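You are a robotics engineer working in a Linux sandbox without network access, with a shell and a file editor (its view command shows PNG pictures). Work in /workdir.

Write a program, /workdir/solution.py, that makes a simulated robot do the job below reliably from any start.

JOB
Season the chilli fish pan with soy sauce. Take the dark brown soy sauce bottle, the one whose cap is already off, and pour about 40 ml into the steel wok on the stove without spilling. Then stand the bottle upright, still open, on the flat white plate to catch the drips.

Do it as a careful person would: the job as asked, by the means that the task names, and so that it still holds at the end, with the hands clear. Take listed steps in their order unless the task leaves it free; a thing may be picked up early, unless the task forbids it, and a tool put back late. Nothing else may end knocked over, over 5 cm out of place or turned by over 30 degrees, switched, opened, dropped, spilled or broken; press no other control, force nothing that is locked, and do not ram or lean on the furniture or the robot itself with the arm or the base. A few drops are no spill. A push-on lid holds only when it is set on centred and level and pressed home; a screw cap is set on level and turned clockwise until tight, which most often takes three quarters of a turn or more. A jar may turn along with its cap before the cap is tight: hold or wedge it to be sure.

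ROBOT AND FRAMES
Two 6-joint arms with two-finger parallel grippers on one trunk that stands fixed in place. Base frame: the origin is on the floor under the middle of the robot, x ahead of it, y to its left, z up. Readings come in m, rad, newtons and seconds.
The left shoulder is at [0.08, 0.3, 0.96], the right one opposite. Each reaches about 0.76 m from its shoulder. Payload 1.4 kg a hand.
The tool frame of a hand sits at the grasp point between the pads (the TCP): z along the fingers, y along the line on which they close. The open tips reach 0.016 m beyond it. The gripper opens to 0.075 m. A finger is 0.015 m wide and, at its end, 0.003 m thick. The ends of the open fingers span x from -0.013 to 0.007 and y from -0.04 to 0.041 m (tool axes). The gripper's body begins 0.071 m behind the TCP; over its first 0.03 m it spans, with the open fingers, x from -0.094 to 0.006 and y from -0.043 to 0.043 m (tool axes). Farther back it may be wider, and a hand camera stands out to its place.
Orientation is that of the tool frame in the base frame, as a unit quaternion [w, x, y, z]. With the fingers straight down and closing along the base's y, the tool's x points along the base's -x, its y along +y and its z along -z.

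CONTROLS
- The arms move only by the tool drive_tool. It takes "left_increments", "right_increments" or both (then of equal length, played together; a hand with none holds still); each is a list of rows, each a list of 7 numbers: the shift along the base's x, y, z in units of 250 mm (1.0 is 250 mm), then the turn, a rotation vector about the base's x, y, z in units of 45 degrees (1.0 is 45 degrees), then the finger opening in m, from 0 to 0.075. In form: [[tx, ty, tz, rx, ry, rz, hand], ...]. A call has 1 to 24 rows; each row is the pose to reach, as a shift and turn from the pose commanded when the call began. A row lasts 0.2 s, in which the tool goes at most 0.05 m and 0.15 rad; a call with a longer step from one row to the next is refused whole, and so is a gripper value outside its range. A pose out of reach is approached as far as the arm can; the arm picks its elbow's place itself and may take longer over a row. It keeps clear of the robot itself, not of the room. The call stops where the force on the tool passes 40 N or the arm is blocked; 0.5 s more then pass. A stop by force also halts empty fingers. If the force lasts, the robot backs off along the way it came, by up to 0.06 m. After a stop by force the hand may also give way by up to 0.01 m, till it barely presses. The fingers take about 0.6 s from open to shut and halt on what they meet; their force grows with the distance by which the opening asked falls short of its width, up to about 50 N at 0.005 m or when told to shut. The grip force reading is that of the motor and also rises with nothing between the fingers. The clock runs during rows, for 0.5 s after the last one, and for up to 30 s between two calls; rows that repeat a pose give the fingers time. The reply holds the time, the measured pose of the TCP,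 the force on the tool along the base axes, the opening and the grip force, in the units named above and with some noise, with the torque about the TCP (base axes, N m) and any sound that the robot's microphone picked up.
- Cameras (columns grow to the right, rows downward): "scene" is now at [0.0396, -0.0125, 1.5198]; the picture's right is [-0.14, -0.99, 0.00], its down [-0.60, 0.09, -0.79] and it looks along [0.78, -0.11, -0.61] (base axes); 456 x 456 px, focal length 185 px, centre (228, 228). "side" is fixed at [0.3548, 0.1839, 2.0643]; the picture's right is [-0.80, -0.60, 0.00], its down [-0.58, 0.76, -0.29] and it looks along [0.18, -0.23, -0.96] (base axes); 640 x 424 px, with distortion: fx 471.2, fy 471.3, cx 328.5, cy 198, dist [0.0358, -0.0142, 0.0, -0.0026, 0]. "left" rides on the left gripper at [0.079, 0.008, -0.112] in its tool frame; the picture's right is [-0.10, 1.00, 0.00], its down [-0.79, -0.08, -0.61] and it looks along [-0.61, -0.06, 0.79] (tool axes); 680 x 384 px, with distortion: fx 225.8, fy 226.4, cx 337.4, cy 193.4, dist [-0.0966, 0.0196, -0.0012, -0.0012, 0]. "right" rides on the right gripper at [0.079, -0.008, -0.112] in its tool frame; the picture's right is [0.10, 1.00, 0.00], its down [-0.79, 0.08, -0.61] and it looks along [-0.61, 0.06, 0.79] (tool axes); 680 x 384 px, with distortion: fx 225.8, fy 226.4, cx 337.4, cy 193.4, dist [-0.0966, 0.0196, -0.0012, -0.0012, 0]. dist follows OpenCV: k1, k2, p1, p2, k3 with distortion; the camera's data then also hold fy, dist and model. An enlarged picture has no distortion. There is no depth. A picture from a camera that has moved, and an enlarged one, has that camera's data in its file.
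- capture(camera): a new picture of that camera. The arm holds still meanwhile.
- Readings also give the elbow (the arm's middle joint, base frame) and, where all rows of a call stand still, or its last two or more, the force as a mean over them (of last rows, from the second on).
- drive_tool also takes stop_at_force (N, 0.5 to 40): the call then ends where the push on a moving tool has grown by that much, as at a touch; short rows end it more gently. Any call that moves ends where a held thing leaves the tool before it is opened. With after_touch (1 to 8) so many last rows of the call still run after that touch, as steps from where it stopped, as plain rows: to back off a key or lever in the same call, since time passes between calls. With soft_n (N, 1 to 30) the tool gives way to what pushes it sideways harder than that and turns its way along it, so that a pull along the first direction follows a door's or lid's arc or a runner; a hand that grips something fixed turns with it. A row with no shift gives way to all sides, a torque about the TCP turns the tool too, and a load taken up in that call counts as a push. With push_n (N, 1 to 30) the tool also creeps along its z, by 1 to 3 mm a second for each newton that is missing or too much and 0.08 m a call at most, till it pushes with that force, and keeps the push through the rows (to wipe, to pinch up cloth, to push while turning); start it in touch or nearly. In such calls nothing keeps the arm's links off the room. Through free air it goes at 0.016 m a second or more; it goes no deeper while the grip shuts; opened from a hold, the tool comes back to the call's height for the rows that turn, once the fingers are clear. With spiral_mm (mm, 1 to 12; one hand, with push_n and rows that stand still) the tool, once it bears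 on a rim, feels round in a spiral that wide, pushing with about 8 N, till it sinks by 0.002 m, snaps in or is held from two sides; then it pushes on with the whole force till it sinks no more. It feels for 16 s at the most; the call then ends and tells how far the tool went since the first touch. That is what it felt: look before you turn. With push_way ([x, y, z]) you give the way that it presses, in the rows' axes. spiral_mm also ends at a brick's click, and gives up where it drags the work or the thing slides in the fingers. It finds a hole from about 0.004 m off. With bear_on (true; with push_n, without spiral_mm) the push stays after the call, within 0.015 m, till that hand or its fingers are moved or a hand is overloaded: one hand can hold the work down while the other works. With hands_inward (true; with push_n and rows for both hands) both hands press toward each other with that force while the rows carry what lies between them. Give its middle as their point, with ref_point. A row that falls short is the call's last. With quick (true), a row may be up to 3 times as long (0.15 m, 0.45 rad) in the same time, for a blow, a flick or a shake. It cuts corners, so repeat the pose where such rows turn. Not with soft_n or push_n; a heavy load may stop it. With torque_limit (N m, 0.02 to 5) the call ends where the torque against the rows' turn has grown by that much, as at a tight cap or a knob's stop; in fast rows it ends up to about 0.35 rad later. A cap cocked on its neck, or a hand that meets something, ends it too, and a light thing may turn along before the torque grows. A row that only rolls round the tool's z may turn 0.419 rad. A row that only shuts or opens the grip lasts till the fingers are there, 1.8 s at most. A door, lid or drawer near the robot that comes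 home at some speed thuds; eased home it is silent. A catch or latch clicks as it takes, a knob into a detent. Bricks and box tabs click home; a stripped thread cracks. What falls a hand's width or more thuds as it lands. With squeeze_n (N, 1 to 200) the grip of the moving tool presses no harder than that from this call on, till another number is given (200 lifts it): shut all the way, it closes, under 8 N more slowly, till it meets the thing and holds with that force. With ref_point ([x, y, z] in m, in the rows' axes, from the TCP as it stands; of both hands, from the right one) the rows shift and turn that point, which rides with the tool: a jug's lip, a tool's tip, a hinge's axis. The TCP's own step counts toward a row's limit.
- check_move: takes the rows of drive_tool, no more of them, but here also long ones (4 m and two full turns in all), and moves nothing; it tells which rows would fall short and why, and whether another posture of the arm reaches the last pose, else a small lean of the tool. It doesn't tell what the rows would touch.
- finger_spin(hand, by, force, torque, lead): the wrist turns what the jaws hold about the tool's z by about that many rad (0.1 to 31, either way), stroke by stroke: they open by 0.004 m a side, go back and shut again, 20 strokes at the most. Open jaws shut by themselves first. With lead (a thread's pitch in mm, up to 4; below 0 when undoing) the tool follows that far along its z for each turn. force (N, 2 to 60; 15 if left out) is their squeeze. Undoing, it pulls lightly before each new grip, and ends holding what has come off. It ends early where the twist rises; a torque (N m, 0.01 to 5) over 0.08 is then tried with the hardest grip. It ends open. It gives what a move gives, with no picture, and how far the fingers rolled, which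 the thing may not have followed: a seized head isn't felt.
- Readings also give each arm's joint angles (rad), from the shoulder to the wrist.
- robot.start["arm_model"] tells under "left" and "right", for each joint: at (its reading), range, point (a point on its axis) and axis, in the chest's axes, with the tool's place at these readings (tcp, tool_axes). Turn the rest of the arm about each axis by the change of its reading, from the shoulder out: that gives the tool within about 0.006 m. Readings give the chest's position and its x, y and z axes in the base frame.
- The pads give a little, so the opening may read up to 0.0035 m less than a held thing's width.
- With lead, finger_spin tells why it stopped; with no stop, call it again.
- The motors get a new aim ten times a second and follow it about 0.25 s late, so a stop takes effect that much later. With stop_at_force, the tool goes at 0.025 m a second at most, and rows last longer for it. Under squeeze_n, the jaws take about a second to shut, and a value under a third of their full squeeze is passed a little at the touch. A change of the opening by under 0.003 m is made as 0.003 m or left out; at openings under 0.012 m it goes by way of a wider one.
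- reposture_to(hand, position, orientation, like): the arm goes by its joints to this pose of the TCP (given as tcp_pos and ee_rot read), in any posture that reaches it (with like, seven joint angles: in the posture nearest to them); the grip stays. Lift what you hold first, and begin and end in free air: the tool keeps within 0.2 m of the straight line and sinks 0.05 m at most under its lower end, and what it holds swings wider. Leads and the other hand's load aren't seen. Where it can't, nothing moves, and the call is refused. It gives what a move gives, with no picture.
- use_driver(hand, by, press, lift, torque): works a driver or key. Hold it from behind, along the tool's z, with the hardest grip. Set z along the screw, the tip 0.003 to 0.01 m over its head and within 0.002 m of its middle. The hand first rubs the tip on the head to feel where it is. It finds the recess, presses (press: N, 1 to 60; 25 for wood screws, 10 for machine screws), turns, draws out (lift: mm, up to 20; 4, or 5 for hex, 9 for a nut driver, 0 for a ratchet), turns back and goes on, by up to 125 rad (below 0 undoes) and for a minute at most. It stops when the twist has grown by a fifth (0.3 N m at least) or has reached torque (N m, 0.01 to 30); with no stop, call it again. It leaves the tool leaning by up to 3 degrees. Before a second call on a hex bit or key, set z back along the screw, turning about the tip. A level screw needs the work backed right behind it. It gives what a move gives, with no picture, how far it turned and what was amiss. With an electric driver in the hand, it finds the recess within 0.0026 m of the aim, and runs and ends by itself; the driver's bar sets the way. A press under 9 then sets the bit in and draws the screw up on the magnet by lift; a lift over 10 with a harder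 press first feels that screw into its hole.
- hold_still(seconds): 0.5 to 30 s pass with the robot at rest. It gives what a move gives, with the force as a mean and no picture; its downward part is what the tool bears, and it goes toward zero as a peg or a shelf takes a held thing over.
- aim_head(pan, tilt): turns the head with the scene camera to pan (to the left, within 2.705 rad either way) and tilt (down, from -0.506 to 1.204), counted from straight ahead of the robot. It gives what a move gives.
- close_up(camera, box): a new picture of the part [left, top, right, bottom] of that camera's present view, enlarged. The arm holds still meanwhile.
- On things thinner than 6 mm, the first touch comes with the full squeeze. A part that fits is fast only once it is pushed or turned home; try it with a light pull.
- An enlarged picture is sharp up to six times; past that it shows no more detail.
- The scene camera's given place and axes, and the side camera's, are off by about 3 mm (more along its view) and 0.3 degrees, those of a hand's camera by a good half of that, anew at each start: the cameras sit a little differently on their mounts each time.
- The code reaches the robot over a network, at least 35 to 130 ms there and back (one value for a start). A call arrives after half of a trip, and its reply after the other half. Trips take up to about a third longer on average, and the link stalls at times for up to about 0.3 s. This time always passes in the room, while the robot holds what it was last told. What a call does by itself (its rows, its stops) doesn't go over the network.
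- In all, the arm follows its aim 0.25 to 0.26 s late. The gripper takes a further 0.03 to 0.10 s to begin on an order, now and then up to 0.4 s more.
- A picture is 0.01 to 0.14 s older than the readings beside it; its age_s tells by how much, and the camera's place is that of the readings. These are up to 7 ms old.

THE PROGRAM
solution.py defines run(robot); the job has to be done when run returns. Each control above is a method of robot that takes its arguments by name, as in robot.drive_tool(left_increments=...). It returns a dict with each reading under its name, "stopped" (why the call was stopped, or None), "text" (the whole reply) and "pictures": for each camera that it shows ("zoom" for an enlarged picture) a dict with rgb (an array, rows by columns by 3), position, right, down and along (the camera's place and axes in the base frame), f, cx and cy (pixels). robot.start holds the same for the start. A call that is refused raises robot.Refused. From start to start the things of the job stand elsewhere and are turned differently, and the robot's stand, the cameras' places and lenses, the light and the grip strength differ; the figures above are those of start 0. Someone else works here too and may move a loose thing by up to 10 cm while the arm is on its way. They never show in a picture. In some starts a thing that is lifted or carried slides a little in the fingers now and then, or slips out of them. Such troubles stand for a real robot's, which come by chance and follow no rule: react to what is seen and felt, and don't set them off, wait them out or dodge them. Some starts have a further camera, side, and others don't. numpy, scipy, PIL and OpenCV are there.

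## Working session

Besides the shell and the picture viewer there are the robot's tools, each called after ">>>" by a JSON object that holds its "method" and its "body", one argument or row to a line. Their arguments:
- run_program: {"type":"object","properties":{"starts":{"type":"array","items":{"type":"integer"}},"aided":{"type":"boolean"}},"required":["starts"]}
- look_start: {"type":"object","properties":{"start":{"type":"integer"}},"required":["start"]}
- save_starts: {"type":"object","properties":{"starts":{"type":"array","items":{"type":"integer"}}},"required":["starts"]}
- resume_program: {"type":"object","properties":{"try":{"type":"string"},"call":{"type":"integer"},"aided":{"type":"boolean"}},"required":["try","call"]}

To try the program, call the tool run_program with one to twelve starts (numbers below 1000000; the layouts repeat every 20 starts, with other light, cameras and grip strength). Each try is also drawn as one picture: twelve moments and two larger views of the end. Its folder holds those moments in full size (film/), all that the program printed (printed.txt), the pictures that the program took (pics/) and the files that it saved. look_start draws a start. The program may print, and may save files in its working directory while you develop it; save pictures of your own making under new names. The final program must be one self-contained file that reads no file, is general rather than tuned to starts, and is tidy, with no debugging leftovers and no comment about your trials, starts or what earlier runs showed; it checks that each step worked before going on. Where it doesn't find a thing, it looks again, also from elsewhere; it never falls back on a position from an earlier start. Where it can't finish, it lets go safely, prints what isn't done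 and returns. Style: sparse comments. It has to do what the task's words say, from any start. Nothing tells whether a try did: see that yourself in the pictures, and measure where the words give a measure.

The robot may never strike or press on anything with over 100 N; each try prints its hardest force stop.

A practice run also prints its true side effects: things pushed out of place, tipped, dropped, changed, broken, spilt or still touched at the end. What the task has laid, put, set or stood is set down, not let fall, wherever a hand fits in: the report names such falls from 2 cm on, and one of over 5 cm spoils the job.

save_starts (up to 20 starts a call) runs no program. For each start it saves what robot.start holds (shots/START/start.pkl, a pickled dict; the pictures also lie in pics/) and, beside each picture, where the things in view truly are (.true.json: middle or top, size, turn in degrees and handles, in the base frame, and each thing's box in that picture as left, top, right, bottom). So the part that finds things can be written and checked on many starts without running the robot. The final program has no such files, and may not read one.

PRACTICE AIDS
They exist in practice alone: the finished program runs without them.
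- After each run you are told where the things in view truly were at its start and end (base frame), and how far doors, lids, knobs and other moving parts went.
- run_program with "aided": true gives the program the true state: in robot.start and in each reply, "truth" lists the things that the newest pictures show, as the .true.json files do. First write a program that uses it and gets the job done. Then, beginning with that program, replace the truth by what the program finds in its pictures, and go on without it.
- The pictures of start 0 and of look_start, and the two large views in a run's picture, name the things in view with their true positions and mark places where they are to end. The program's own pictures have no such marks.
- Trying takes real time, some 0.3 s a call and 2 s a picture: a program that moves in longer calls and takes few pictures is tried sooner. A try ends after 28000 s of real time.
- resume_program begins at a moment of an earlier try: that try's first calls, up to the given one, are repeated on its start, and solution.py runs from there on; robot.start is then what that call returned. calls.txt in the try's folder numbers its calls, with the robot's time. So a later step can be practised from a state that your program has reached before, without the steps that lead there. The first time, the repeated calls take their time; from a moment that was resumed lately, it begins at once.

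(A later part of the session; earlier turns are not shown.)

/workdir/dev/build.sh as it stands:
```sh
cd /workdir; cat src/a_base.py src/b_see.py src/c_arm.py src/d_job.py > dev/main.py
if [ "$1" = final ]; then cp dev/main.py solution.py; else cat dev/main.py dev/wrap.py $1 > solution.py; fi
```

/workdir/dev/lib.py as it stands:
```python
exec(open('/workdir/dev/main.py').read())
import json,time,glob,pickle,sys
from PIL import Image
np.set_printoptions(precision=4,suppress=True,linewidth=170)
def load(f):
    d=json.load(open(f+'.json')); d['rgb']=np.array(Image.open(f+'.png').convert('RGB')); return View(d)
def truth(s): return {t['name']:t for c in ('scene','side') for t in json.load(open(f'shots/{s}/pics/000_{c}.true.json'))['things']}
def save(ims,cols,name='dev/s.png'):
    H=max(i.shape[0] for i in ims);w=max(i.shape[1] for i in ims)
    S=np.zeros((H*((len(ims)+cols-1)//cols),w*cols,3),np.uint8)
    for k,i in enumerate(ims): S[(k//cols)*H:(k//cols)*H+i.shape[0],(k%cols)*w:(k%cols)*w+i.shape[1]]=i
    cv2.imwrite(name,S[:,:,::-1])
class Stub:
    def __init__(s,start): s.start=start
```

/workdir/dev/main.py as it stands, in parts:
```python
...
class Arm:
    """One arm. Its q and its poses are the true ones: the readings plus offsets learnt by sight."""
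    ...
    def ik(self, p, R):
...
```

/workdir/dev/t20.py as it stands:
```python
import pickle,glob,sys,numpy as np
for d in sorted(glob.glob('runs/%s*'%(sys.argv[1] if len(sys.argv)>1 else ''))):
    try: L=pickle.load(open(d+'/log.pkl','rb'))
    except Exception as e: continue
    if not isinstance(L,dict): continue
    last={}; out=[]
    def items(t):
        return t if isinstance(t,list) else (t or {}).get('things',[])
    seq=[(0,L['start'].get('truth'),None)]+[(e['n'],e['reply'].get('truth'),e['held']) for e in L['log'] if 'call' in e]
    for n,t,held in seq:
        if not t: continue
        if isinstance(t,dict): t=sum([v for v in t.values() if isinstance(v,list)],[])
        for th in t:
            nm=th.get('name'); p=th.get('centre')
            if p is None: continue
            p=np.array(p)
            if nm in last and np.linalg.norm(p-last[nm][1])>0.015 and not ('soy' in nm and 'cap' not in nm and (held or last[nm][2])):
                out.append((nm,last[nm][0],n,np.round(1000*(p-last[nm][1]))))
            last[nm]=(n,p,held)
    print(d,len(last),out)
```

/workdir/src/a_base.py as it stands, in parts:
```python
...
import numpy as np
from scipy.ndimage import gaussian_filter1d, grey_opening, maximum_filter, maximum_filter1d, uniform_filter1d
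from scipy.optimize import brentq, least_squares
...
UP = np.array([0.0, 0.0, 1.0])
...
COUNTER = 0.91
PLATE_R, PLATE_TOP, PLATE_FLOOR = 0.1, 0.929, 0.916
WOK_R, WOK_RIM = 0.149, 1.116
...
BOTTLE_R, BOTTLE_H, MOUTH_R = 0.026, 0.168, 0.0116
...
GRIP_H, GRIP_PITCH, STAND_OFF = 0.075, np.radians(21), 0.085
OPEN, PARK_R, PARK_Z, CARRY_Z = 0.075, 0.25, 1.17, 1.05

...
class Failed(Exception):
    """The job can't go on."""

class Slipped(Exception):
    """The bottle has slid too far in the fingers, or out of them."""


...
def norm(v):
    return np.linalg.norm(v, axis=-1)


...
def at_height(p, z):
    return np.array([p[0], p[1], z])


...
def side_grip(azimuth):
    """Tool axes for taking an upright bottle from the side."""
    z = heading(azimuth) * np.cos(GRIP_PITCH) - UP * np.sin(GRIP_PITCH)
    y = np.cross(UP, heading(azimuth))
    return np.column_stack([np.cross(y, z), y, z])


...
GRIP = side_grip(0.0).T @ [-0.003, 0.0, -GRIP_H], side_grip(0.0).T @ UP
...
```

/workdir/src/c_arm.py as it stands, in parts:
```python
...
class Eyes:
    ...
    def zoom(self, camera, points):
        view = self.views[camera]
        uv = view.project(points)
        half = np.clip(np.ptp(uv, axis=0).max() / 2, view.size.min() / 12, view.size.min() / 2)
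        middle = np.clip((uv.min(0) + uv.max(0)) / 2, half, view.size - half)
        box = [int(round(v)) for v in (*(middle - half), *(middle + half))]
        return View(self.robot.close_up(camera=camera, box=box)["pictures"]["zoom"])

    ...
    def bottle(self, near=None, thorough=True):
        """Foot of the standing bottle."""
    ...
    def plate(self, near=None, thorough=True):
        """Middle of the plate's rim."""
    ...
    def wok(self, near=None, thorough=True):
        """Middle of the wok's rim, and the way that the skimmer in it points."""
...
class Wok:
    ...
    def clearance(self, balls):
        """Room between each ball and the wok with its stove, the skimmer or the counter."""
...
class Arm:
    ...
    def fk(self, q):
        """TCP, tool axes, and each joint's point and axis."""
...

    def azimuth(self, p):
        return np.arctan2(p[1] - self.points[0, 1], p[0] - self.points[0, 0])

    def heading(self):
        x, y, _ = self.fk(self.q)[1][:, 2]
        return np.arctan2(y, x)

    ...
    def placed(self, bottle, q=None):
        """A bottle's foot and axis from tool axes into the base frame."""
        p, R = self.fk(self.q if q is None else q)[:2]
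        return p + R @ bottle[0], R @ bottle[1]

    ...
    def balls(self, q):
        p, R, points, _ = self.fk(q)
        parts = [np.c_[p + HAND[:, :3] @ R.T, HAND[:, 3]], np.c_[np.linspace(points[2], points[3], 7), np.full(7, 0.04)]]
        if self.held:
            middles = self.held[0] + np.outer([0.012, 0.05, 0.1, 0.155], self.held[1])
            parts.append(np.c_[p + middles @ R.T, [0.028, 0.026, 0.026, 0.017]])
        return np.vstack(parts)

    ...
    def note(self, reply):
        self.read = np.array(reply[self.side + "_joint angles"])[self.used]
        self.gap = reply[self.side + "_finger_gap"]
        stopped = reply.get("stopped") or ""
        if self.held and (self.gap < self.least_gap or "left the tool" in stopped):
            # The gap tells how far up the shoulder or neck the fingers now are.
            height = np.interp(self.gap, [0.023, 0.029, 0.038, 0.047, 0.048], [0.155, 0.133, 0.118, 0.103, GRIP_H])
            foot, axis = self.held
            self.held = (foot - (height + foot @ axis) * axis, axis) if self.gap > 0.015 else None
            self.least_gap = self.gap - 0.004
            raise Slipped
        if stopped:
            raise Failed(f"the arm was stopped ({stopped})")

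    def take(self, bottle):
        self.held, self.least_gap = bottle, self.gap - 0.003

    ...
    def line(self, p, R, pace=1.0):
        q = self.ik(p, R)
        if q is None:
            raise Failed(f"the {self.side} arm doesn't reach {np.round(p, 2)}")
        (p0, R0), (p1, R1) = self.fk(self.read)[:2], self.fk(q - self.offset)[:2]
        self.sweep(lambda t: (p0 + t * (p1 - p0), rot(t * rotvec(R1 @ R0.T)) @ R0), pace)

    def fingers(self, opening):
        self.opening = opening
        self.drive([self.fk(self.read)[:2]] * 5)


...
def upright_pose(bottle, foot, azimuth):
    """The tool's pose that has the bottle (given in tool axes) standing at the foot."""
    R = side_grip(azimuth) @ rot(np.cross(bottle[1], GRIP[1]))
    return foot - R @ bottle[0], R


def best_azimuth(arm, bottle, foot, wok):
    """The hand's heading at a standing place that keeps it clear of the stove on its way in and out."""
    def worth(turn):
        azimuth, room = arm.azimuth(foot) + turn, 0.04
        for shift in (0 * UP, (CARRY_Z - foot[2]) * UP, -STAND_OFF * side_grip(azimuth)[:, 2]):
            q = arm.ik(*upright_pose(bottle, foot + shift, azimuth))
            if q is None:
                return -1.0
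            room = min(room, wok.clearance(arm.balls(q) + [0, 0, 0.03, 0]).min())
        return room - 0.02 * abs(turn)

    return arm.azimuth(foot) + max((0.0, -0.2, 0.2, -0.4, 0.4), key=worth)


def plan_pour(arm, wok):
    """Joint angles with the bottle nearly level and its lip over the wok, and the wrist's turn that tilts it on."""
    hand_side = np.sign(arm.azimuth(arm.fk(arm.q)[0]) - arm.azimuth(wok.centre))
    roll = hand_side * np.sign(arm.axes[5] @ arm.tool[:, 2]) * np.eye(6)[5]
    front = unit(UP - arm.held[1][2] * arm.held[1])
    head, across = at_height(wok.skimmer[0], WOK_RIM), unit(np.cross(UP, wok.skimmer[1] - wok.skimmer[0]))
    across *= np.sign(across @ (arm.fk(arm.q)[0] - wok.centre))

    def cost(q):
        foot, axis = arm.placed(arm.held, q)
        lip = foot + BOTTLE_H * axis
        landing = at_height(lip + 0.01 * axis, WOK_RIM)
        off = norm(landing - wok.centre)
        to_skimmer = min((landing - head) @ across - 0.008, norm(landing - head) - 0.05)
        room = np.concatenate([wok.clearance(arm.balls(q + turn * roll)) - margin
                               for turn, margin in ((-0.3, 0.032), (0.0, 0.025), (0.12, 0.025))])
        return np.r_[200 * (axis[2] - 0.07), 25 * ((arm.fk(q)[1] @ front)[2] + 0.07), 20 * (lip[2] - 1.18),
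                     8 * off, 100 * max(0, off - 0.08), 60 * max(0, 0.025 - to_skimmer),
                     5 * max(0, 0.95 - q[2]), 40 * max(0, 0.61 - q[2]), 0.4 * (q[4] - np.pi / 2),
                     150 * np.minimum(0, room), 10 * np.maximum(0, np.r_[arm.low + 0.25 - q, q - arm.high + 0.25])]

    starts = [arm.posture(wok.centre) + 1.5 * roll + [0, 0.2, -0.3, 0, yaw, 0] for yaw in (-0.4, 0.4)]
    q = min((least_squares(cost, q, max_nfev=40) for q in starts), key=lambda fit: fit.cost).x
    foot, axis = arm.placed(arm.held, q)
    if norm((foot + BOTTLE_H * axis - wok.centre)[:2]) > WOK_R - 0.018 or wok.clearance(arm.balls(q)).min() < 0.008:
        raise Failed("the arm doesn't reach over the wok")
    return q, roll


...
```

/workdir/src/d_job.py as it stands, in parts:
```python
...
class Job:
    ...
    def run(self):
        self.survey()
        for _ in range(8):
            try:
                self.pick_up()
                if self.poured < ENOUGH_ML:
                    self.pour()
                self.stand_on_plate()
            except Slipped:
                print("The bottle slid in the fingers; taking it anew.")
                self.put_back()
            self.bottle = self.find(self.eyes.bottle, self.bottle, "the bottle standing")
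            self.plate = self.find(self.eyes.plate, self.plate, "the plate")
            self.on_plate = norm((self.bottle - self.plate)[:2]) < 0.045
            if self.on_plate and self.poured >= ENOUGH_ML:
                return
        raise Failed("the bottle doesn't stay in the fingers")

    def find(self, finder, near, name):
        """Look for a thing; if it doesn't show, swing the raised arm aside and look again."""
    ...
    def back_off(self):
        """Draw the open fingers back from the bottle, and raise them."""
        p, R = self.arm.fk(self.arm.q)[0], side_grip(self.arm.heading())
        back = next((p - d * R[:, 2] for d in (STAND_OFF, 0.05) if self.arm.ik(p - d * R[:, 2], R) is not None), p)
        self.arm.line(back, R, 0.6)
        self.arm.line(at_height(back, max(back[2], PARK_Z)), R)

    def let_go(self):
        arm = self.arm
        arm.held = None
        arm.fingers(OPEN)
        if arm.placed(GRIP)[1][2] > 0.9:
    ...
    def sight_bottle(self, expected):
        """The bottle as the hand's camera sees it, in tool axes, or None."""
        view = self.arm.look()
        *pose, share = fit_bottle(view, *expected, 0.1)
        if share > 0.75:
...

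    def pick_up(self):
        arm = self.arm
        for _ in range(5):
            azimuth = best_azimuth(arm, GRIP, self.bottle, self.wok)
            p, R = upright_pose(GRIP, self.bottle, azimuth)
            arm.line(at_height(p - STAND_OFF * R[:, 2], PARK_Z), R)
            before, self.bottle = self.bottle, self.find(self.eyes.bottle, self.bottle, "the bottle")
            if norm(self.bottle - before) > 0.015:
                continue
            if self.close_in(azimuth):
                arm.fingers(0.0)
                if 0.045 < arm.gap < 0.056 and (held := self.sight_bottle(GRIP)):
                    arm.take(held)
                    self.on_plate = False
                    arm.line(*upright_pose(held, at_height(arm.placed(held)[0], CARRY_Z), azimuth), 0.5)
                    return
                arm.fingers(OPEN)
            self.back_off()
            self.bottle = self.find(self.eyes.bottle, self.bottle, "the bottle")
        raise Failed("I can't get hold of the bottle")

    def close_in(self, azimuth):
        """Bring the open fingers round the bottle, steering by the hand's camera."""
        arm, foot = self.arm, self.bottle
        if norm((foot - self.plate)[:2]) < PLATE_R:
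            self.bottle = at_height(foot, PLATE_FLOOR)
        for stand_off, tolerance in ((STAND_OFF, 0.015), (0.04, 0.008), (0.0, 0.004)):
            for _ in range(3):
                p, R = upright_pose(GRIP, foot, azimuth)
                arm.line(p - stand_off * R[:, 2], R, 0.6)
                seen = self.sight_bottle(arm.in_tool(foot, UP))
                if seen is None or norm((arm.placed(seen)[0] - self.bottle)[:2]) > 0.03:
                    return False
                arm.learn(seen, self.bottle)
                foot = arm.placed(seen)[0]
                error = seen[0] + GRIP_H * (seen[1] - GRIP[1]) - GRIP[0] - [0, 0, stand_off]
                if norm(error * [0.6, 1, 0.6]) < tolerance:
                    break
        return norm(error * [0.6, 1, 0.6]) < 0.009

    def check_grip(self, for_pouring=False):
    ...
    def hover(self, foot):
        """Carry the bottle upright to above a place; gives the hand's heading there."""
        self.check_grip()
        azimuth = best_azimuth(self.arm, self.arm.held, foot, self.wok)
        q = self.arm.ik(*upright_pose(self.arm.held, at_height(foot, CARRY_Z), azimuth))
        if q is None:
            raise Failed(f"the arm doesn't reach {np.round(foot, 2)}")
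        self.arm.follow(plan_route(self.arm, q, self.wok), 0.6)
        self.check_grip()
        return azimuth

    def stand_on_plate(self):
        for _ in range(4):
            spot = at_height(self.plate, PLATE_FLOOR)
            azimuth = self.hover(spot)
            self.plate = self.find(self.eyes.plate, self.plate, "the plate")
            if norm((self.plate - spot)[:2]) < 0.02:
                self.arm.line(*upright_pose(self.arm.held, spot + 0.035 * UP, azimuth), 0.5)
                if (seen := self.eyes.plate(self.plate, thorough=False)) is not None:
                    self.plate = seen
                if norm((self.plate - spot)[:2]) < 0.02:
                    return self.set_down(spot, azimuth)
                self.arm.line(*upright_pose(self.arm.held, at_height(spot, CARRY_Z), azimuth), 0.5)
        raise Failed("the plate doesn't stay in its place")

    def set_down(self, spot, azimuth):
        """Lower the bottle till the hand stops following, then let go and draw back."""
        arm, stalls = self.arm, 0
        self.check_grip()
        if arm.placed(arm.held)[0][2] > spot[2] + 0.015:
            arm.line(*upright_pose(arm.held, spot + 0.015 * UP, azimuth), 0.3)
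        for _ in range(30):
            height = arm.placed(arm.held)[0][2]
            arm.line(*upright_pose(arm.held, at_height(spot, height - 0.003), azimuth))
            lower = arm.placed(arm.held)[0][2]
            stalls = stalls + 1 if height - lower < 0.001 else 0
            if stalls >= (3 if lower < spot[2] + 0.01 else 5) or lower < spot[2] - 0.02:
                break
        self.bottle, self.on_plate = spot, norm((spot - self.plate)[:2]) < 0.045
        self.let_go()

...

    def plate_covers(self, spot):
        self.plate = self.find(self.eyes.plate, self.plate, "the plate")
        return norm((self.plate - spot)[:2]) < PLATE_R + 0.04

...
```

```bash
cd /workdir && sed -i "s/if p is None: continue/if p is None or nm in ('pan support','fried fish piece') or 'burner' in nm or 'chilli' in nm: continue/" dev/t20.py && python dev/t20.py | cut -c1-160; python - <<'E'
import pickle
L=pickle.load(open('/workdir/runs/009_start18/log.pkl','rb'))
print([t['name'] for t in L['start']['truth']])
E
```

```text
runs/005_start1 11 []
runs/005_start7 14 []
runs/006_start1 13 [('bottle cap', 21, 27, array([ 515., -125.,  200.])), ('bottle cap', 111, 112, array([-515.,  125., -200.]))]
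runs/007_start10 11 [('bottle cap', 23, 29, array([ 515., -125.,  200.])), ('bottle cap', 116, 117, array([-515.,  125., -200.]))]
runs/007_start14 13 [('bottle cap', 21, 27, array([ 515., -125.,  200.])), ('bottle cap', 130, 131, array([-515.,  125., -200.]))]
runs/007_start3 14 [('bottle cap', 23, 29, array([ 515., -125.,  200.])), ('bottle cap', 135, 136, array([-515.,  125., -200.]))]
runs/007_start7 14 []
runs/008_start0 12 []
runs/008_start11 12 []
runs/008_start12 14 []
runs/008_start13 12 []
runs/008_start2 13 []
runs/008_start4 12 []
runs/008_start5 11 []
runs/008_start6 14 []
runs/008_start8 12 []
runs/008_start9 11 []
runs/009_start11 12 []
runs/009_start15 11 []
runs/009_start16 14 []
runs/009_start17 11 []
runs/009_start18 12 []
runs/009_start19 12 []
runs/009_start20 12 []
runs/009_start5 11 []
['soy sauce bottle', 'steel kadai', 'serving plate', 'back right burner knob', 'back left burner knob', 'front right burner knob', 'bottle cap', 'front left burner knob', 'tablespoon', 'igniter button', 'pan support', 'small burner head', 'top drawer unit drawer', 'steel skimmer']
```

```bash
cd /workdir && python - <<'E'
import re
p='src/a_base.py'; s=open(p).read()
s=s.replace(", maximum_filter1d, uniform_filter1d",", maximum_filter1d")
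s=s.replace("OPEN, PARK_R, PARK_Z, CARRY_Z = 0.075, 0.25, 1.17, 1.05","OPEN, PARK_R, PARK_Z, OVER_Z, CARRY_Z = 0.075, 0.25, 1.17, 1.115, 1.05")
s=s.replace('''class Slipped(Exception):''','''class Blocked(Failed):
    """The arm has met something."""


class Slipped(Exception):''')
open(p,'w').write(s)
p='src/c_arm.py'; s=open(p).read()
s=s.replace('raise Failed(f"the arm was stopped ({stopped})")','raise Blocked(f"the arm was stopped ({stopped})")')
open(p,'w').write(s)
p='src/d_job.py'; s=open(p).read()
old=s[s.index("    def pick_up(self):"):s.index("    def close_in(self")]
new='''    def pick_up(self):
        arm = self.arm
        for _ in range(6):
            azimuth = best_azimuth(arm, GRIP, self.bottle, self.wok)
            if not self.come_over(azimuth):
                continue
            try:
                held = self.close_in(azimuth) and self.grasp()
            except Blocked:
                held = None
                self.rise()
            if held:
                arm.take(held)
                self.on_plate = False
                return arm.line(*upright_pose(held, at_height(arm.placed(held)[0], CARRY_Z), azimuth), 0.5)
            self.back_off()
            self.bottle = self.find(self.eyes.bottle, self.bottle, "the bottle")
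        raise Failed("I can't get hold of the bottle")

    def come_over(self, azimuth):
        """Bring the hand above the place from which it closes in; tells whether the bottle has stayed put."""
        p, R = upright_pose(GRIP, self.bottle, azimuth)
        before, over = self.bottle, p - STAND_OFF * R[:, 2]
        self.arm.line(at_height(over, PARK_Z), R)
        self.bottle = self.find(self.eyes.bottle, before, "the bottle")
        if norm(self.bottle - before) < 0.015:
            self.arm.line(at_height(over, OVER_Z), R)
            seen = self.eyes.bottle(self.bottle, thorough=False)
            if seen is None:
                self.rise()
                seen = self.find(self.eyes.bottle, self.bottle, "the bottle")
            self.bottle = seen
        return norm(self.bottle - before) < 0.015

    def grasp(self):
        """Shut the fingers; gives the bottle as it sits in them, or opens them again."""
        self.arm.fingers(0.0)
        if 0.045 < self.arm.gap < 0.056 and (held := self.sight_bottle(GRIP)):
            return held
        self.arm.fingers(OPEN)

'''
s=s.replace(old,new)
s=s.replace('''        self.arm.line(back, R, 0.6)
        self.arm.line(at_height(back, max(back[2], PARK_Z)), R)
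''','''        self.arm.line(back, R, 0.6)
        self.rise()

    def rise(self):
        p = self.arm.fk(self.arm.q)[0]
        self.arm.line(at_height(p, max(p[2], PARK_Z)), side_grip(self.arm.heading()))
''')
open(p,'w').write(s)
E
cat > dev/x_moved.py <<'E'


# ---- fake a moved bottle and plate by shifting what the program believes
_rng=np.random.default_rng(int(abs(hash(str(0)))%1000))
_survey=Job.survey
def _s(self):
    _survey(self)
    global _rng
    _rng=np.random.default_rng(int(1e6*abs(self.bottle[0]))%9973)
    a=self.arm.azimuth(self.bottle)+_rng.uniform(-1.6,1.6)
    print('true bottle',self.bottle,'plate',self.plate)
    self.bottle=self.bottle+0.095*heading(a)
    self.plate=self.plate+0.095*heading(_rng.uniform(-3.1,3.1))
    print('fake bottle',self.bottle,'plate',self.plate)
Job.survey=_s
_over=Job.come_over; _cnt=[0]
def _o(self,az):
    ok=_over(self,az); print('come_over',ok,self.bottle)
    return ok
Job.come_over=_o
_ci=Job.close_in
def _c(self,az):
    _cnt[0]+=1
    if _cnt[0]==1:
        a=az+_rng.choice([-1,1])*_rng.uniform(1.7,2.0)
        self.bottle=self.bottle+_rng.uniform(0.03,0.09)*heading(a); print('fake late',self.bottle)
        p,R=upright_pose(GRIP,self.bottle,az)
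        self.arm.line(at_height(p-STAND_OFF*R[:,2],OVER_Z),R)
    r=_ci(self,az); print('close_in',r); return r
Job.close_in=_c
E
sh dev/build.sh dev/x_moved.py && python -c "import ast;ast.parse(open('/workdir/solution.py').read())"
```

```text
(no output)
```

>>> {"method": "run_program", "body": {
  "starts": [21,27,29,32],
  "aided": true
}}

```text
start 21: the program ran to its end; ended at 155 s after 187 calls; force stops 0; side effects: none; picture: runs/010_start21/film.png
truly, at the start (base frame, m): soy sauce bottle middle [0.424, 0.162, 0.994], turned 2.0 degrees; steel kadai middle [0.672, -0.06, 1.076], turned -89.0 degrees; serving plate middle [0.584, 0.268, 0.92], turned 168.0 degrees; back right burner knob middle [0.522, -0.338, 0.954], turned to 0.0 degrees (shut 0.0, open 170.0); back left burner knob middle [0.522, -0.205, 0.954], turned to 0.0 degrees (shut 0.0, open 170.0); front right burner knob middle [0.522, -0.471, 0.954], turned to 0.0 degrees (shut 0.0, open 170.0); bottle cap middle [0.5, 0.5, 0.918], turned -90.0 degrees; front left burner knob middle [0.522, -0.072, 0.954], turned to 0.0 degrees (shut 0.0, open 170.0); tablespoon middle [0.48, 0.7, 0.919], turned -90.0 degrees; igniter button middle [0.54, -0.007, 0.951], slid to -0.0 (shut 0.0, open 0.006); pan support middle [0.667, -0.375, 1.012], turned -41.0 degrees; small burner head middle [0.667, -0.375, 1.008], turned -40.0 degrees; top drawer unit drawer middle [0.562, 0.435, 0.779], slid to 0.0 (shut 0.0, open 0.475); steel skimmer middle [0.608, -0.115, 1.103], turned -142.0 degrees
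truly, at the end (base frame, m): soy sauce bottle middle [0.588, 0.268, 1.0], turned 14.0 degrees; steel kadai middle [0.672, -0.06, 1.076], turned -89.0 degrees; serving plate middle [0.584, 0.268, 0.92], turned 168.0 degrees; back right burner knob middle [0.522, -0.338, 0.954], turned to 0.0 degrees (shut 0.0, open 170.0); back left burner knob middle [0.522, -0.205, 0.954], turned to 0.0 degrees (shut 0.0, open 170.0); front right burner knob middle [0.522, -0.471, 0.954], turned to 0.0 degrees (shut 0.0, open 170.0); front left burner knob middle [0.522, -0.072, 0.954], turned to 0.0 degrees (shut 0.0, open 170.0); igniter button middle [0.54, -0.007, 0.951], slid to -0.0 (shut 0.0, open 0.006); bottle cap middle [0.5, 0.5, 0.918], turned -90.0 degrees; pan support middle [0.667, -0.375, 1.012], turned -41.0 degrees; small burner head middle [0.667, -0.375, 1.008], turned -40.0 degrees; steel skimmer middle [0.608, -0.115, 1.103], turned -142.0 degrees
truly, parts that move: back right burner knob turns from 0 (shut) to 170 (open) degrees: 0 at the start, 0 to 0 on the way, 0 at the end; back left burner knob turns from 0 (shut) to 170 (open) degrees: 0 at the start, 0 to 0 on the way, 0 at the end; front right burner knob turns from 0 (shut) to 170 (open) degrees: 0 at the start, 0 to 0 on the way, 0 at the end; front left burner knob turns from 0 (shut) to 170 (open) degrees: 0 at the start, 0 to 0 on the way, 0 at the end; igniter button slides from 0 (shut) to 6 (open) mm: -0 at the start, -0 to -0 on the way, -0 at the end; top drawer unit drawer slides from 0 (shut) to 475 (open) mm: 0 at the start, 0 to 0 on the way, 0 at the end
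true bottle [0.42993733 0.16475767 0.91      ] plate [0.59097169 0.27170687 0.929     ]
fake bottle [0.52092353 0.13743532 0.91      ] plate [0.65868155 0.20507073 0.929     ]
come_over False [0.43007603 0.16481859 0.91      ]
come_over True [0.43004744 0.16482519 0.91      ]
fake late [0.38629306 0.10596902 0.91      ]
close_in False
come_over True [0.43009975 0.16481838 0.91      ]
close_in True
The bottle slid in the fingers; taking it anew.
come_over True [0.42793071 0.16228273 0.91      ]
close_in True
Poured 40 of 120 ml.
Done: the bottle stands open on the plate.

start 27: the program ran to its end; ended at 140 s after 158 calls; force stops 0; side effects: none; picture: runs/010_start27/film.png
truly, at the start (base frame, m): soy sauce bottle middle [0.562, -0.039, 0.994], turned 101.0 degrees; steel kadai middle [0.468, -0.482, 1.076], turned -134.0 degrees; serving plate middle [0.624, -0.214, 0.92], turned 140.0 degrees; front left burner knob middle [0.354, -0.385, 0.954], turned to 0.0 degrees (shut 0.0, open 170.0); igniter button middle [0.413, -0.352, 0.951], slid to -0.0 (shut 0.0, open 0.006); back left burner knob middle [0.259, -0.479, 0.954], turned to 0.0 degrees (shut 0.0, open 170.0); steel skimmer middle [0.383, -0.476, 1.103], turned 173.0 degrees; large burner head middle [0.468, -0.482, 1.008], turned -60.0 degrees; pan support middle [0.468, -0.482, 1.012], turned -88.0 degrees; back right burner knob middle [0.165, -0.573, 0.954], turned to 0.0 degrees (shut 0.0, open 170.0); small burner head middle [0.242, -0.702, 1.008], turned -85.0 degrees; pan support middle [0.242, -0.702, 1.012], turned -86.0 degrees; gas stove middle [0.455, -0.683, 0.958], turned -135.0 degrees; chopped garlic bowl middle [0.707, -0.361, 0.929], turned -135.0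 degrees; front right burner knob middle [0.071, -0.667, 0.954], turned to 0.0 degrees (shut 0.0, open 170.0)
truly, at the end (base frame, m): soy sauce bottle middle [0.565, -0.042, 0.994], turned 111.0 degrees; steel kadai middle [0.468, -0.482, 1.076], turned -134.0 degrees; serving plate middle [0.624, -0.214, 0.92], turned 140.0 degrees; front left burner knob middle [0.354, -0.385, 0.954], turned to 0.0 degrees (shut 0.0, open 170.0); steel skimmer middle [0.383, -0.476, 1.103], turned 173.0 degrees; back left burner knob middle [0.259, -0.479, 0.954], turned to 0.0 degrees (shut 0.0, open 170.0)
truly, parts that move: front left burner knob turns from 0 (shut) to 170 (open) degrees: 0 at the start, 0 to 0 on the way, 0 at the end; igniter button slides from 0 (shut) to 6 (open) mm: -0 at the start, -0 to -0 on the way, -0 at the end; back left burner knob turns from 0 (shut) to 170 (open) degrees: 0 at the start, 0 to 0 on the way, 0 at the end; back right burner knob turns from 0 (shut) to 170 (open) degrees: 0 at the start, 0 to 0 on the way, 0 at the end; front right burner knob turns from 0 (shut) to 170 (open) degrees: 0 at the start, 0 to 0 on the way, 0 at the end; top drawer unit drawer slides from 0 (shut) to 475 (open) mm: 0 at the start, 0 to 0 on the way, 0 at the end; second drawer unit drawer slides from 0 (shut) to 475 (open) mm: 0 at the start, 0 to 0 on the way, 0 at the end
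true bottle [ 0.55649951 -0.04236679  0.91      ] plate [ 0.61783491 -0.21701179  0.929     ]
fake bottle [6.41429325e-01 1.99941732e-04 9.10000000e-01] plate [ 0.71217612 -0.22818026  0.929     ]
come_over False [ 0.55648938 -0.04236028  0.91      ]
come_over True [ 0.5565892  -0.04254715  0.91      ]
fake late [ 0.56578568 -0.10374444  0.91      ]
close_in False
come_over True [ 0.55634241 -0.04281526  0.91      ]
close_in True
Poured 41 of 106 ml.
Trouble in standing the bottle down: the arm doesn't reach [ 0.71 -0.23  0.92].
Not done: the arm doesn't reach [ 0.71 -0.23  0.92]. Poured 41 of 40 ml; the bottle is not on the plate.

start 29: the program ran to its end; ended at 138 s after 157 calls; force stops 0; side effects: none; picture: runs/010_start29/film.png
truly, at the start (base frame, m): soy sauce bottle middle [0.411, 0.205, 0.994], turned -75.0 degrees; steel kadai middle [0.672, -0.01, 1.076], turned -89.0 degrees; serving plate middle [0.584, 0.276, 0.92], turned 14.0 degrees; back right burner knob middle [0.522, -0.288, 0.954], turned to 0.0 degrees (shut 0.0, open 170.0); front right burner knob middle [0.522, -0.421, 0.954], turned to 0.0 degrees (shut 0.0, open 170.0); back left burner knob middle [0.522, -0.155, 0.954], turned to 0.0 degrees (shut 0.0, open 170.0); bottle cap middle [0.5, 0.55, 0.918], turned -90.0 degrees; front left burner knob middle [0.522, -0.022, 0.954], turned to 0.0 degrees (shut 0.0, open 170.0); tablespoon middle [0.48, 0.75, 0.919], turned -90.0 degrees; pan support middle [0.667, -0.325, 1.012], turned -41.0 degrees; small burner head middle [0.667, -0.325, 1.008], turned -40.0 degrees; top drawer unit drawer middle [0.562, 0.485, 0.779], slid to 0.0 (shut 0.0, open 0.475); igniter button middle [0.54, 0.043, 0.951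], slid to -0.0 (shut 0.0, open 0.006); steel skimmer middle [0.608, -0.065, 1.103], turned -142.0 degrees
truly, at the end (base frame, m): soy sauce bottle middle [0.586, 0.274, 1.0], turned -63.0 degrees; steel kadai middle [0.672, -0.01, 1.076], turned -89.0 degrees; serving plate middle [0.584, 0.276, 0.92], turned 14.0 degrees; back right burner knob middle [0.522, -0.288, 0.954], turned to 0.0 degrees (shut 0.0, open 170.0); front right burner knob middle [0.522, -0.421, 0.954], turned to 0.0 degrees (shut 0.0, open 170.0); back left burner knob middle [0.522, -0.155, 0.954], turned to 0.0 degrees (shut 0.0, open 170.0); front left burner knob middle [0.522, -0.022, 0.954], turned to 0.0 degrees (shut 0.0, open 170.0); pan support middle [0.667, -0.325, 1.012], turned -41.0 degrees; small burner head middle [0.667, -0.325, 1.008], turned -40.0 degrees; igniter button middle [0.54, 0.043, 0.951], slid to -0.0 (shut 0.0, open 0.006); bottle cap middle [0.5, 0.55, 0.918], turned -90.0 degrees; steel skimmer middle [0.608, -0.065, 1.103], turned -142.0 degrees
truly, parts that move: back right burner knob turns from 0 (shut) to 170 (open) degrees: 0 at the start, 0 to 0 on the way, 0 at the end; front right burner knob turns from 0 (shut) to 170 (open) degrees: 0 at the start, 0 to 0 on the way, 0 at the end; back left burner knob turns from 0 (shut) to 170 (open) degrees: 0 at the start, 0 to 0 on the way, 0 at the end; front left burner knob turns from 0 (shut) to 170 (open) degrees: 0 at the start, 0 to 0 on the way, 0 at the end; top drawer unit drawer slides from 0 (shut) to 475 (open) mm: 0 at the start, 0 to 0 on the way, 0 at the end; igniter button slides from 0 (shut) to 6 (open) mm: -0 at the start, -0 to -0 on the way, -0 at the end
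true bottle [0.41617904 0.20479488 0.91      ] plate [0.58898313 0.27590441 0.929     ]
fake bottle [0.47372524 0.28038215 0.91      ] plate [0.5717341  0.18248347 0.929     ]
come_over False [0.41616343 0.20481036 0.91      ]
come_over True [0.4160882  0.20478351 0.91      ]
fake late [0.38909988 0.16783695 0.91      ]
close_in False
come_over True [0.41617637 0.20478007 0.91      ]
close_in True
Poured 38 of 88 ml.
Done: the bottle stands open on the plate.

start 32: the program ran to its end; ended at 150 s after 242 calls; force stops 0; side effects: none; picture: runs/010_start32/film.png
truly, at the start (base frame, m): soy sauce bottle middle [0.537, -0.042, 0.994], turned 179.0 degrees; steel kadai middle [0.468, -0.482, 1.076], turned -134.0 degrees; serving plate middle [0.597, -0.209, 0.92], turned 41.0 degrees; front left burner knob middle [0.354, -0.385, 0.954], turned to 0.0 degrees (shut 0.0, open 170.0); igniter button middle [0.413, -0.352, 0.951], slid to -0.0 (shut 0.0, open 0.006); back left burner knob middle [0.259, -0.479, 0.954], turned to 0.0 degrees (shut 0.0, open 170.0); steel skimmer middle [0.383, -0.476, 1.103], turned 173.0 degrees; large burner head middle [0.468, -0.482, 1.008], turned -60.0 degrees; pan support middle [0.468, -0.482, 1.012], turned -88.0 degrees; back right burner knob middle [0.165, -0.573, 0.954], turned to 0.0 degrees (shut 0.0, open 170.0); small burner head middle [0.242, -0.702, 1.008], turned -85.0 degrees; pan support middle [0.242, -0.702, 1.012], turned -86.0 degrees; gas stove middle [0.455, -0.683, 0.958], turned -135.0 degrees; chopped garlic bowl middle [0.707, -0.361, 0.929], turned -135.0 degrees; front right burner knob middle [0.071, -0.667, 0.954], turned to 0.0 degrees (shut 0.0, open 170.0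)
truly, at the end (base frame, m): soy sauce bottle middle [0.597, -0.204, 1.0], turned 149.0 degrees; steel kadai middle [0.468, -0.482, 1.076], turned -134.0 degrees; serving plate middle [0.597, -0.209, 0.92], turned 41.0 degrees; front left burner knob middle [0.354, -0.385, 0.954], turned to 0.0 degrees (shut 0.0, open 170.0); steel skimmer middle [0.383, -0.476, 1.103], turned 173.0 degrees; back left burner knob middle [0.259, -0.479, 0.954], turned to 0.0 degrees (shut 0.0, open 170.0); pan support middle [0.468, -0.482, 1.012], turned -88.0 degrees; back right burner knob middle [0.165, -0.573, 0.954], turned to 0.0 degrees (shut 0.0, open 170.0)
truly, parts that move: front left burner knob turns from 0 (shut) to 170 (open) degrees: 0 at the start, 0 to 0 on the way, 0 at the end; igniter button slides from 0 (shut) to 6 (open) mm: -0 at the start, -0 to -0 on the way, -0 at the end; back left burner knob turns from 0 (shut) to 170 (open) degrees: 0 at the start, 0 to 0 on the way, 0 at the end; back right burner knob turns from 0 (shut) to 170 (open) degrees: 0 at the start, 0 to 0 on the way, 0 at the end; front right burner knob turns from 0 (shut) to 170 (open) degrees: 0 at the start, 0 to 0 on the way, 0 at the end; top drawer unit drawer slides from 0 (shut) to 475 (open) mm: 0 at the start, 0 to 0 on the way, 0 at the end; second drawer unit drawer slides from 0 (shut) to 475 (open) mm: 0 at the start, 0 to 0 on the way, 0 at the end
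true bottle [ 0.53640257 -0.04249071  0.91      ] plate [ 0.59551034 -0.2092039   0.929     ]
fake bottle [0.5646713  0.04820592 0.91      ] plate [ 0.6293363 -0.12043    0.929    ]
come_over False [ 0.53636367 -0.04248779  0.91      ]
come_over True [ 0.53619036 -0.04239827  0.91      ]
fake late [0.48122388 0.0128841  0.91      ]
close_in False
come_over True [ 0.53639338 -0.04244446  0.91      ]
close_in True
Poured 37 of 101 ml.
Done: the bottle stands open on the plate.
```

```bash
cd /workdir && cat dev/t5.py; cat > dev/t21.py <<'E'
import sys,pickle; sys.path.insert(0,'dev')
from main import *
class R: start=pickle.load(open('shots/0/start.pkl','rb'))
a=Arm(R,'left')
print(a.points, a.low, a.high)
for z in (0.985,1.02,1.05,1.08,1.115,1.125,1.17):
    ok=[r for r in np.arange(0.1,0.8,0.005) if (q:=a.ik(at_height(a.points[0]+r*heading(0.0),z),side_grip(0.0))) is not None]
    print(z,round(min(ok),3),round(max(ok),3))
import json
for s in range(20):
    st=pickle.load(open(f'shots/{s}/start.pkl','rb'))
    T={}
    for c in ('scene','side','left','right'):
        try:
            t=json.load(open(f'shots/{s}/pics/000_{c}.true.json'))
        except Exception as e: continue
        for th in (t if isinstance(t,list) else t['things']): T[th['name']]=th
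    b,p,w=[np.array(T[k]['centre']) for k in ('soy sauce bottle','serving plate','steel kadai')]
    sh=np.array([0.08,0.3 if b[1]>0.05 else -0.3])
    print(s,b[:2],p[:2],w[:2],[round(float(norm(x[:2]-sh)),3) for x in (b,p,w)], 'b-p',round(float(norm((b-p)[:2])),3),'b-w',round(float(norm((b-w)[:2])),3),'p-w',round(float(norm((w-p)[:2])),3))
E
python dev/t21.py
```

```text
exec(open('dev/lib.py').read())
for s in range(20):
    st=pickle.load(open(f'shots/{s}/start.pkl','rb')); T=truth(s)
    w=at_height(T['steel kadai']['centre'],WOK_RIM); p=at_height(T['serving plate']['centre'],PLATE_FLOOR); b=at_height(T['soy sauce bottle']['centre'],COUNTER)
    wok=Wok(w,np.radians(T['steel skimmer']['yaw']))
    arms=[Arm(Stub(st),x) for x in ('left','right')]
    arm=min(arms,key=lambda arm:max(norm((x-arm.points[0])[:2])-k for x,k in ((b,0),(p,0),(w,.15))))
    t=time.time(); az=best_azimuth(arm,GRIP,b,wok); P,R=upright_pose(GRIP,b,az)
    ok=[arm.ik(x,R) is not None for x in (P,P-STAND_OFF*R[:,2],at_height(P-STAND_OFF*R[:,2],PARK_Z),P-0.13*R[:,2])]
    arm.held=GRIP; arm.read=arm.ik(*upright_pose(GRIP,at_height(b,CARRY_Z),az))
    try: q,roll=plan_pour(arm,wok)
    except Failed as e: print(s,e); continue
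    f,a=arm.placed(GRIP,q); lip=f+BOTTLE_H*a; d=lip-w
    path=plan_route(arm,q-0.3*roll,wok); c1=min(wok.clearance(arm.balls(path(t))).min() for t in np.linspace(0,1,40))
    arm.read=q-0.1*roll; az2=best_azimuth(arm,GRIP,p,wok); q2=arm.ik(*upright_pose(GRIP,at_height(p,CARRY_Z),az2))
    path=plan_route(arm,q2,wok); c2=min(wok.clearance(arm.balls(path(t))).min() for t in np.linspace(0,1,40))
    c3=wok.clearance(arm.balls(arm.ik(*upright_pose(GRIP,p,az2)))+[0,0,.03,0]).min()
    front=unit(UP-GRIP[1][2]*GRIP[1])
    print(s,arm.side,'%d%d%d%d'%tuple(ok),'turn %.1f %.1f'%(az-arm.azimuth(b),az2-arm.azimuth(p)),q.round(2),'r %.3f dir %d z %.3f beta %.1f'%(norm(d[:2]),(np.degrees(np.arctan2(d[1],d[0]))-T['steel skimmer']['yaw']+180)%360-180,lip[2],-np.degrees((arm.fk(q)[1]@front)[2])),'cl %.3f %.3f %.3f'%(c1,c2,c3),'%.1fs'%(time.time()-t))
print([round(np.degrees(brim_tilt(m)),1) for m in (0,20,60,90,130,170,200,230)])
[[0.0601 0.3    0.9193]
 [0.0801 0.2999 0.9602]
 [0.1152 0.2997 1.2219]
 [0.3491 0.2983 1.1274]
 [0.39   0.2981 1.0542]
 [0.3512 0.298  1.0182]] [-2.58309 -1.53589  0.03491 -1.53589  0.03491 -2.05949] [3.01942 2.05949 3.05433 1.53589 3.10669 2.05949]
0.985 0.175 0.72
1.02 0.145 0.71
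1.05 0.11 0.695
1.08 0.1 0.68
1.115 0.1 0.66
1.125 0.1 0.65
1.17 0.1 0.62
0 [0.402 0.114] [0.65 0.15] [ 0.722 -0.11 ] [0.372, 0.589, 0.762] b-p 0.251 b-w 0.391 p-w 0.27
1 [0.424 0.162] [0.584 0.268] [ 0.672 -0.06 ] [0.371, 0.505, 0.693] b-p 0.192 b-w 0.333 p-w 0.34
2 [0.406 0.158] [0.58  0.139] [ 0.672 -0.16 ] [0.356, 0.525, 0.75] b-p 0.175 b-w 0.415 p-w 0.313
3 [0.386 0.211] [0.6 0.2] [ 0.672 -0.06 ] [0.319, 0.53, 0.693] b-p 0.214 b-w 0.394 p-w 0.27
4 [0.391 0.153] [0.584 0.255] [ 0.672 -0.06 ] [0.344, 0.506, 0.693] b-p 0.218 b-w 0.353 p-w 0.327
5 [0.374 0.179] [0.586 0.213] [ 0.672 -0.06 ] [0.318, 0.513, 0.693] b-p 0.215 b-w 0.382 p-w 0.286
6 [ 0.502 -0.093] [ 0.551 -0.26 ] [ 0.433 -0.518] [0.47, 0.473, 0.415] b-p 0.174 b-w 0.431 p-w 0.284
7 [ 0.562 -0.039] [ 0.624 -0.214] [ 0.468 -0.482] [0.548, 0.551, 0.429] b-p 0.186 b-w 0.453 p-w 0.31
8 [0.351 0.2  ] [0.59  0.175] [ 0.672 -0.11 ] [0.289, 0.525, 0.72] b-p 0.24 b-w 0.446 p-w 0.297
9 [0.411 0.205] [0.584 0.276] [ 0.672 -0.01 ] [0.344, 0.505, 0.668] b-p 0.187 b-w 0.338 p-w 0.299
10 [0.349 0.224] [0.581 0.273] [ 0.672 -0.06 ] [0.28, 0.502, 0.693] b-p 0.237 b-w 0.43 p-w 0.345
11 [0.39  0.256] [0.584 0.267] [ 0.672 -0.06 ] [0.313, 0.505, 0.693] b-p 0.194 b-w 0.424 p-w 0.339
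12 [ 0.537 -0.042] [ 0.597 -0.209] [ 0.468 -0.482] [0.525, 0.525, 0.429] b-p 0.177 b-w 0.445 p-w 0.302
13 [0.43 0.14] [0.6  0.15] [ 0.672 -0.11 ] [0.385, 0.541, 0.72] b-p 0.17 b-w 0.348 p-w 0.27
14 [0.415 0.263] [0.591 0.291] [ 0.672 -0.06 ] [0.337, 0.511, 0.693] b-p 0.178 b-w 0.413 p-w 0.36
15 [0.384 0.184] [0.6 0.2] [ 0.672 -0.06 ] [0.325, 0.53, 0.693] b-p 0.217 b-w 0.377 p-w 0.27
16 [ 0.564 -0.063] [ 0.678 -0.165] [ 0.503 -0.447] [0.539, 0.613, 0.448] b-p 0.153 b-w 0.389 p-w 0.332
17 [ 0.465 -0.095] [ 0.636 -0.283] [ 0.503 -0.518] [0.436, 0.556, 0.476] b-p 0.254 b-w 0.425 p-w 0.27
18 [0.354 0.179] [0.584 0.269] [ 0.672 -0.06 ] [0.3, 0.505, 0.693] b-p 0.247 b-w 0.398 p-w 0.341
19 [0.386 0.163] [0.581 0.212] [ 0.672 -0.11 ] [0.335, 0.509, 0.72] b-p 0.201 b-w 0.395 p-w 0.335
```

```bash
cd /workdir && python - <<'E'
p='src/c_arm.py'; s=open(p).read()
s=s.replace('''    def azimuth(self, p):
''','''    def in_reach(self, p, R, way=None):
        """The pose, drawn toward the shoulder (or along the way given) till it is well within reach."""
        way = -heading(self.azimuth(p)) if way is None else way
        shifts = (d for d in np.arange(0, 0.125, 0.01) if self.ik(p + (d - 0.015) * way, R) is not None)
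        return p + next(shifts, 0.0) * way, R

    def azimuth(self, p):
''')
old=s[s.index("def best_azimuth"):s.index("def plan_pour")]
new='''def carry_pose(arm, bottle, foot, azimuth, way=None):
    return arm.in_reach(*upright_pose(bottle, at_height(foot, CARRY_Z), azimuth), way)


def best_azimuth(arm, bottle, foot, wok):
    """The hand's heading at a standing place that keeps it clear of the stove on its way in and out."""
    def worth(turn):
        azimuth, room = arm.azimuth(foot) + turn, 0.04
        p, R = upright_pose(bottle, foot, azimuth)
        for pose in ((p, R), (p - STAND_OFF * R[:, 2], R), carry_pose(arm, bottle, foot, azimuth)):
            q = arm.ik(*pose)
            if q is None:
                return -1.0
            room = min(room, wok.clearance(arm.balls(q) + [0, 0, 0.03, 0]).min())
        return room - 0.02 * abs(turn)

    return arm.azimuth(foot) + max((0.0, -0.2, 0.2, -0.4, 0.4), key=worth)


'''
s=s.replace(old,new)
open(p,'w').write(s)
p='src/d_job.py'; s=open(p).read()
s=s.replace('''        self.arm.line(at_height(p, max(p[2], PARK_Z)), side_grip(self.arm.heading()))
''','''        self.arm.line(*self.arm.in_reach(at_height(p, max(p[2], PARK_Z)), side_grip(self.arm.heading())))
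''')
s=s.replace('''                return arm.line(*upright_pose(held, at_height(arm.placed(held)[0], CARRY_Z), azimuth), 0.5)
''','''                return arm.line(*carry_pose(arm, held, arm.placed(held)[0], azimuth, -UP), 0.5)
''')
s=s.replace('''        self.arm.line(at_height(over, PARK_Z), R)
''','''        self.arm.line(*self.arm.in_reach(at_height(over, PARK_Z), R))
''')
s=s.replace('''        q = self.arm.ik(*upright_pose(self.arm.held, at_height(foot, CARRY_Z), azimuth))
''','''        q = self.arm.ik(*carry_pose(self.arm, self.arm.held, foot, azimuth))
''')
old=s[s.index("    def stand_on_plate"):s.index("    def set_down")]
new='''    def stand_on_plate(self):
        arm = self.arm
        for _ in range(4):
            middle = at_height(self.plate, PLATE_FLOOR)
            azimuth = self.hover(middle)
            self.plate = self.find(self.eyes.plate, self.plate, "the plate")
            if norm((self.plate - middle)[:2]) > 0.02:
                continue
            p, R = upright_pose(arm.held, middle + 0.035 * UP, azimuth)
            short = arm.in_reach(p, R)[0] - p
            if norm(short) > FLAT_R - BOTTLE_R:
                raise Failed("the plate is out of reach")
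            arm.line(p + short, R, 0.5)
            if (seen := self.eyes.plate(self.plate, thorough=False)) is not None:
                self.plate = seen
            if norm((self.plate - middle)[:2]) < 0.02:
                return self.set_down(middle + short, azimuth)
            arm.line(*carry_pose(arm, arm.held, middle, azimuth), 0.5)
        raise Failed("the plate doesn't stay in its place")

'''
s=s.replace(old,new)
s=s.replace("self.on_plate = norm((self.bottle - self.plate)[:2]) < 0.045","self.on_plate = self.lies_on_plate(self.bottle)")
s=s.replace("self.bottle, self.on_plate = spot, norm((spot - self.plate)[:2]) < 0.045","self.bottle, self.on_plate = spot, self.lies_on_plate(spot)")
s=s.replace('''    def plate_covers(self''','''    def lies_on_plate(self, spot):
        return norm((spot - self.plate)[:2]) < FLAT_R - BOTTLE_R + 0.01

    def plate_covers(self''')
open(p,'w').write(s)
p='src/a_base.py'; s=open(p).read()
s=s.replace("PLATE_R, PLATE_TOP, PLATE_FLOOR = 0.1, 0.929, 0.916","PLATE_R, FLAT_R, PLATE_TOP, PLATE_FLOOR = 0.1, 0.068, 0.929, 0.916")
open(p,'w').write(s)
E
ls runs/010_start29/pics | head -12; python - <<'E'
from PIL import Image
import glob
fs=sorted(glob.glob('/workdir/runs/010_start29/pics/*zoom.png'))
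print(fs[:4],fs[-3:])
ims=[Image.open(f).convert('RGB').resize((456,456)) for f in (fs[1],fs[-1])]
o=Image.new('RGB',(912,456)); [o.paste(im,(456*i,0)) for i,im in enumerate(ims)]; o.save('/workdir/dev/s.png')
E
```

```text
000_left.json
000_left.png
000_right.json
000_right.png
000_scene.json
000_scene.png
000_side.json
000_side.png
001_scene.json
001_scene.png
002_zoom.json
002_zoom.png
['/workdir/runs/010_start29/pics/002_zoom.png', '/workdir/runs/010_start29/pics/004_zoom.png', '/workdir/runs/010_start29/pics/006_zoom.png', '/workdir/runs/010_start29/pics/010_zoom.png'] ['/workdir/runs/010_start29/pics/157_zoom.png', '/workdir/runs/010_start29/pics/176_zoom.png', '/workdir/runs/010_start29/pics/177_zoom.png']
```

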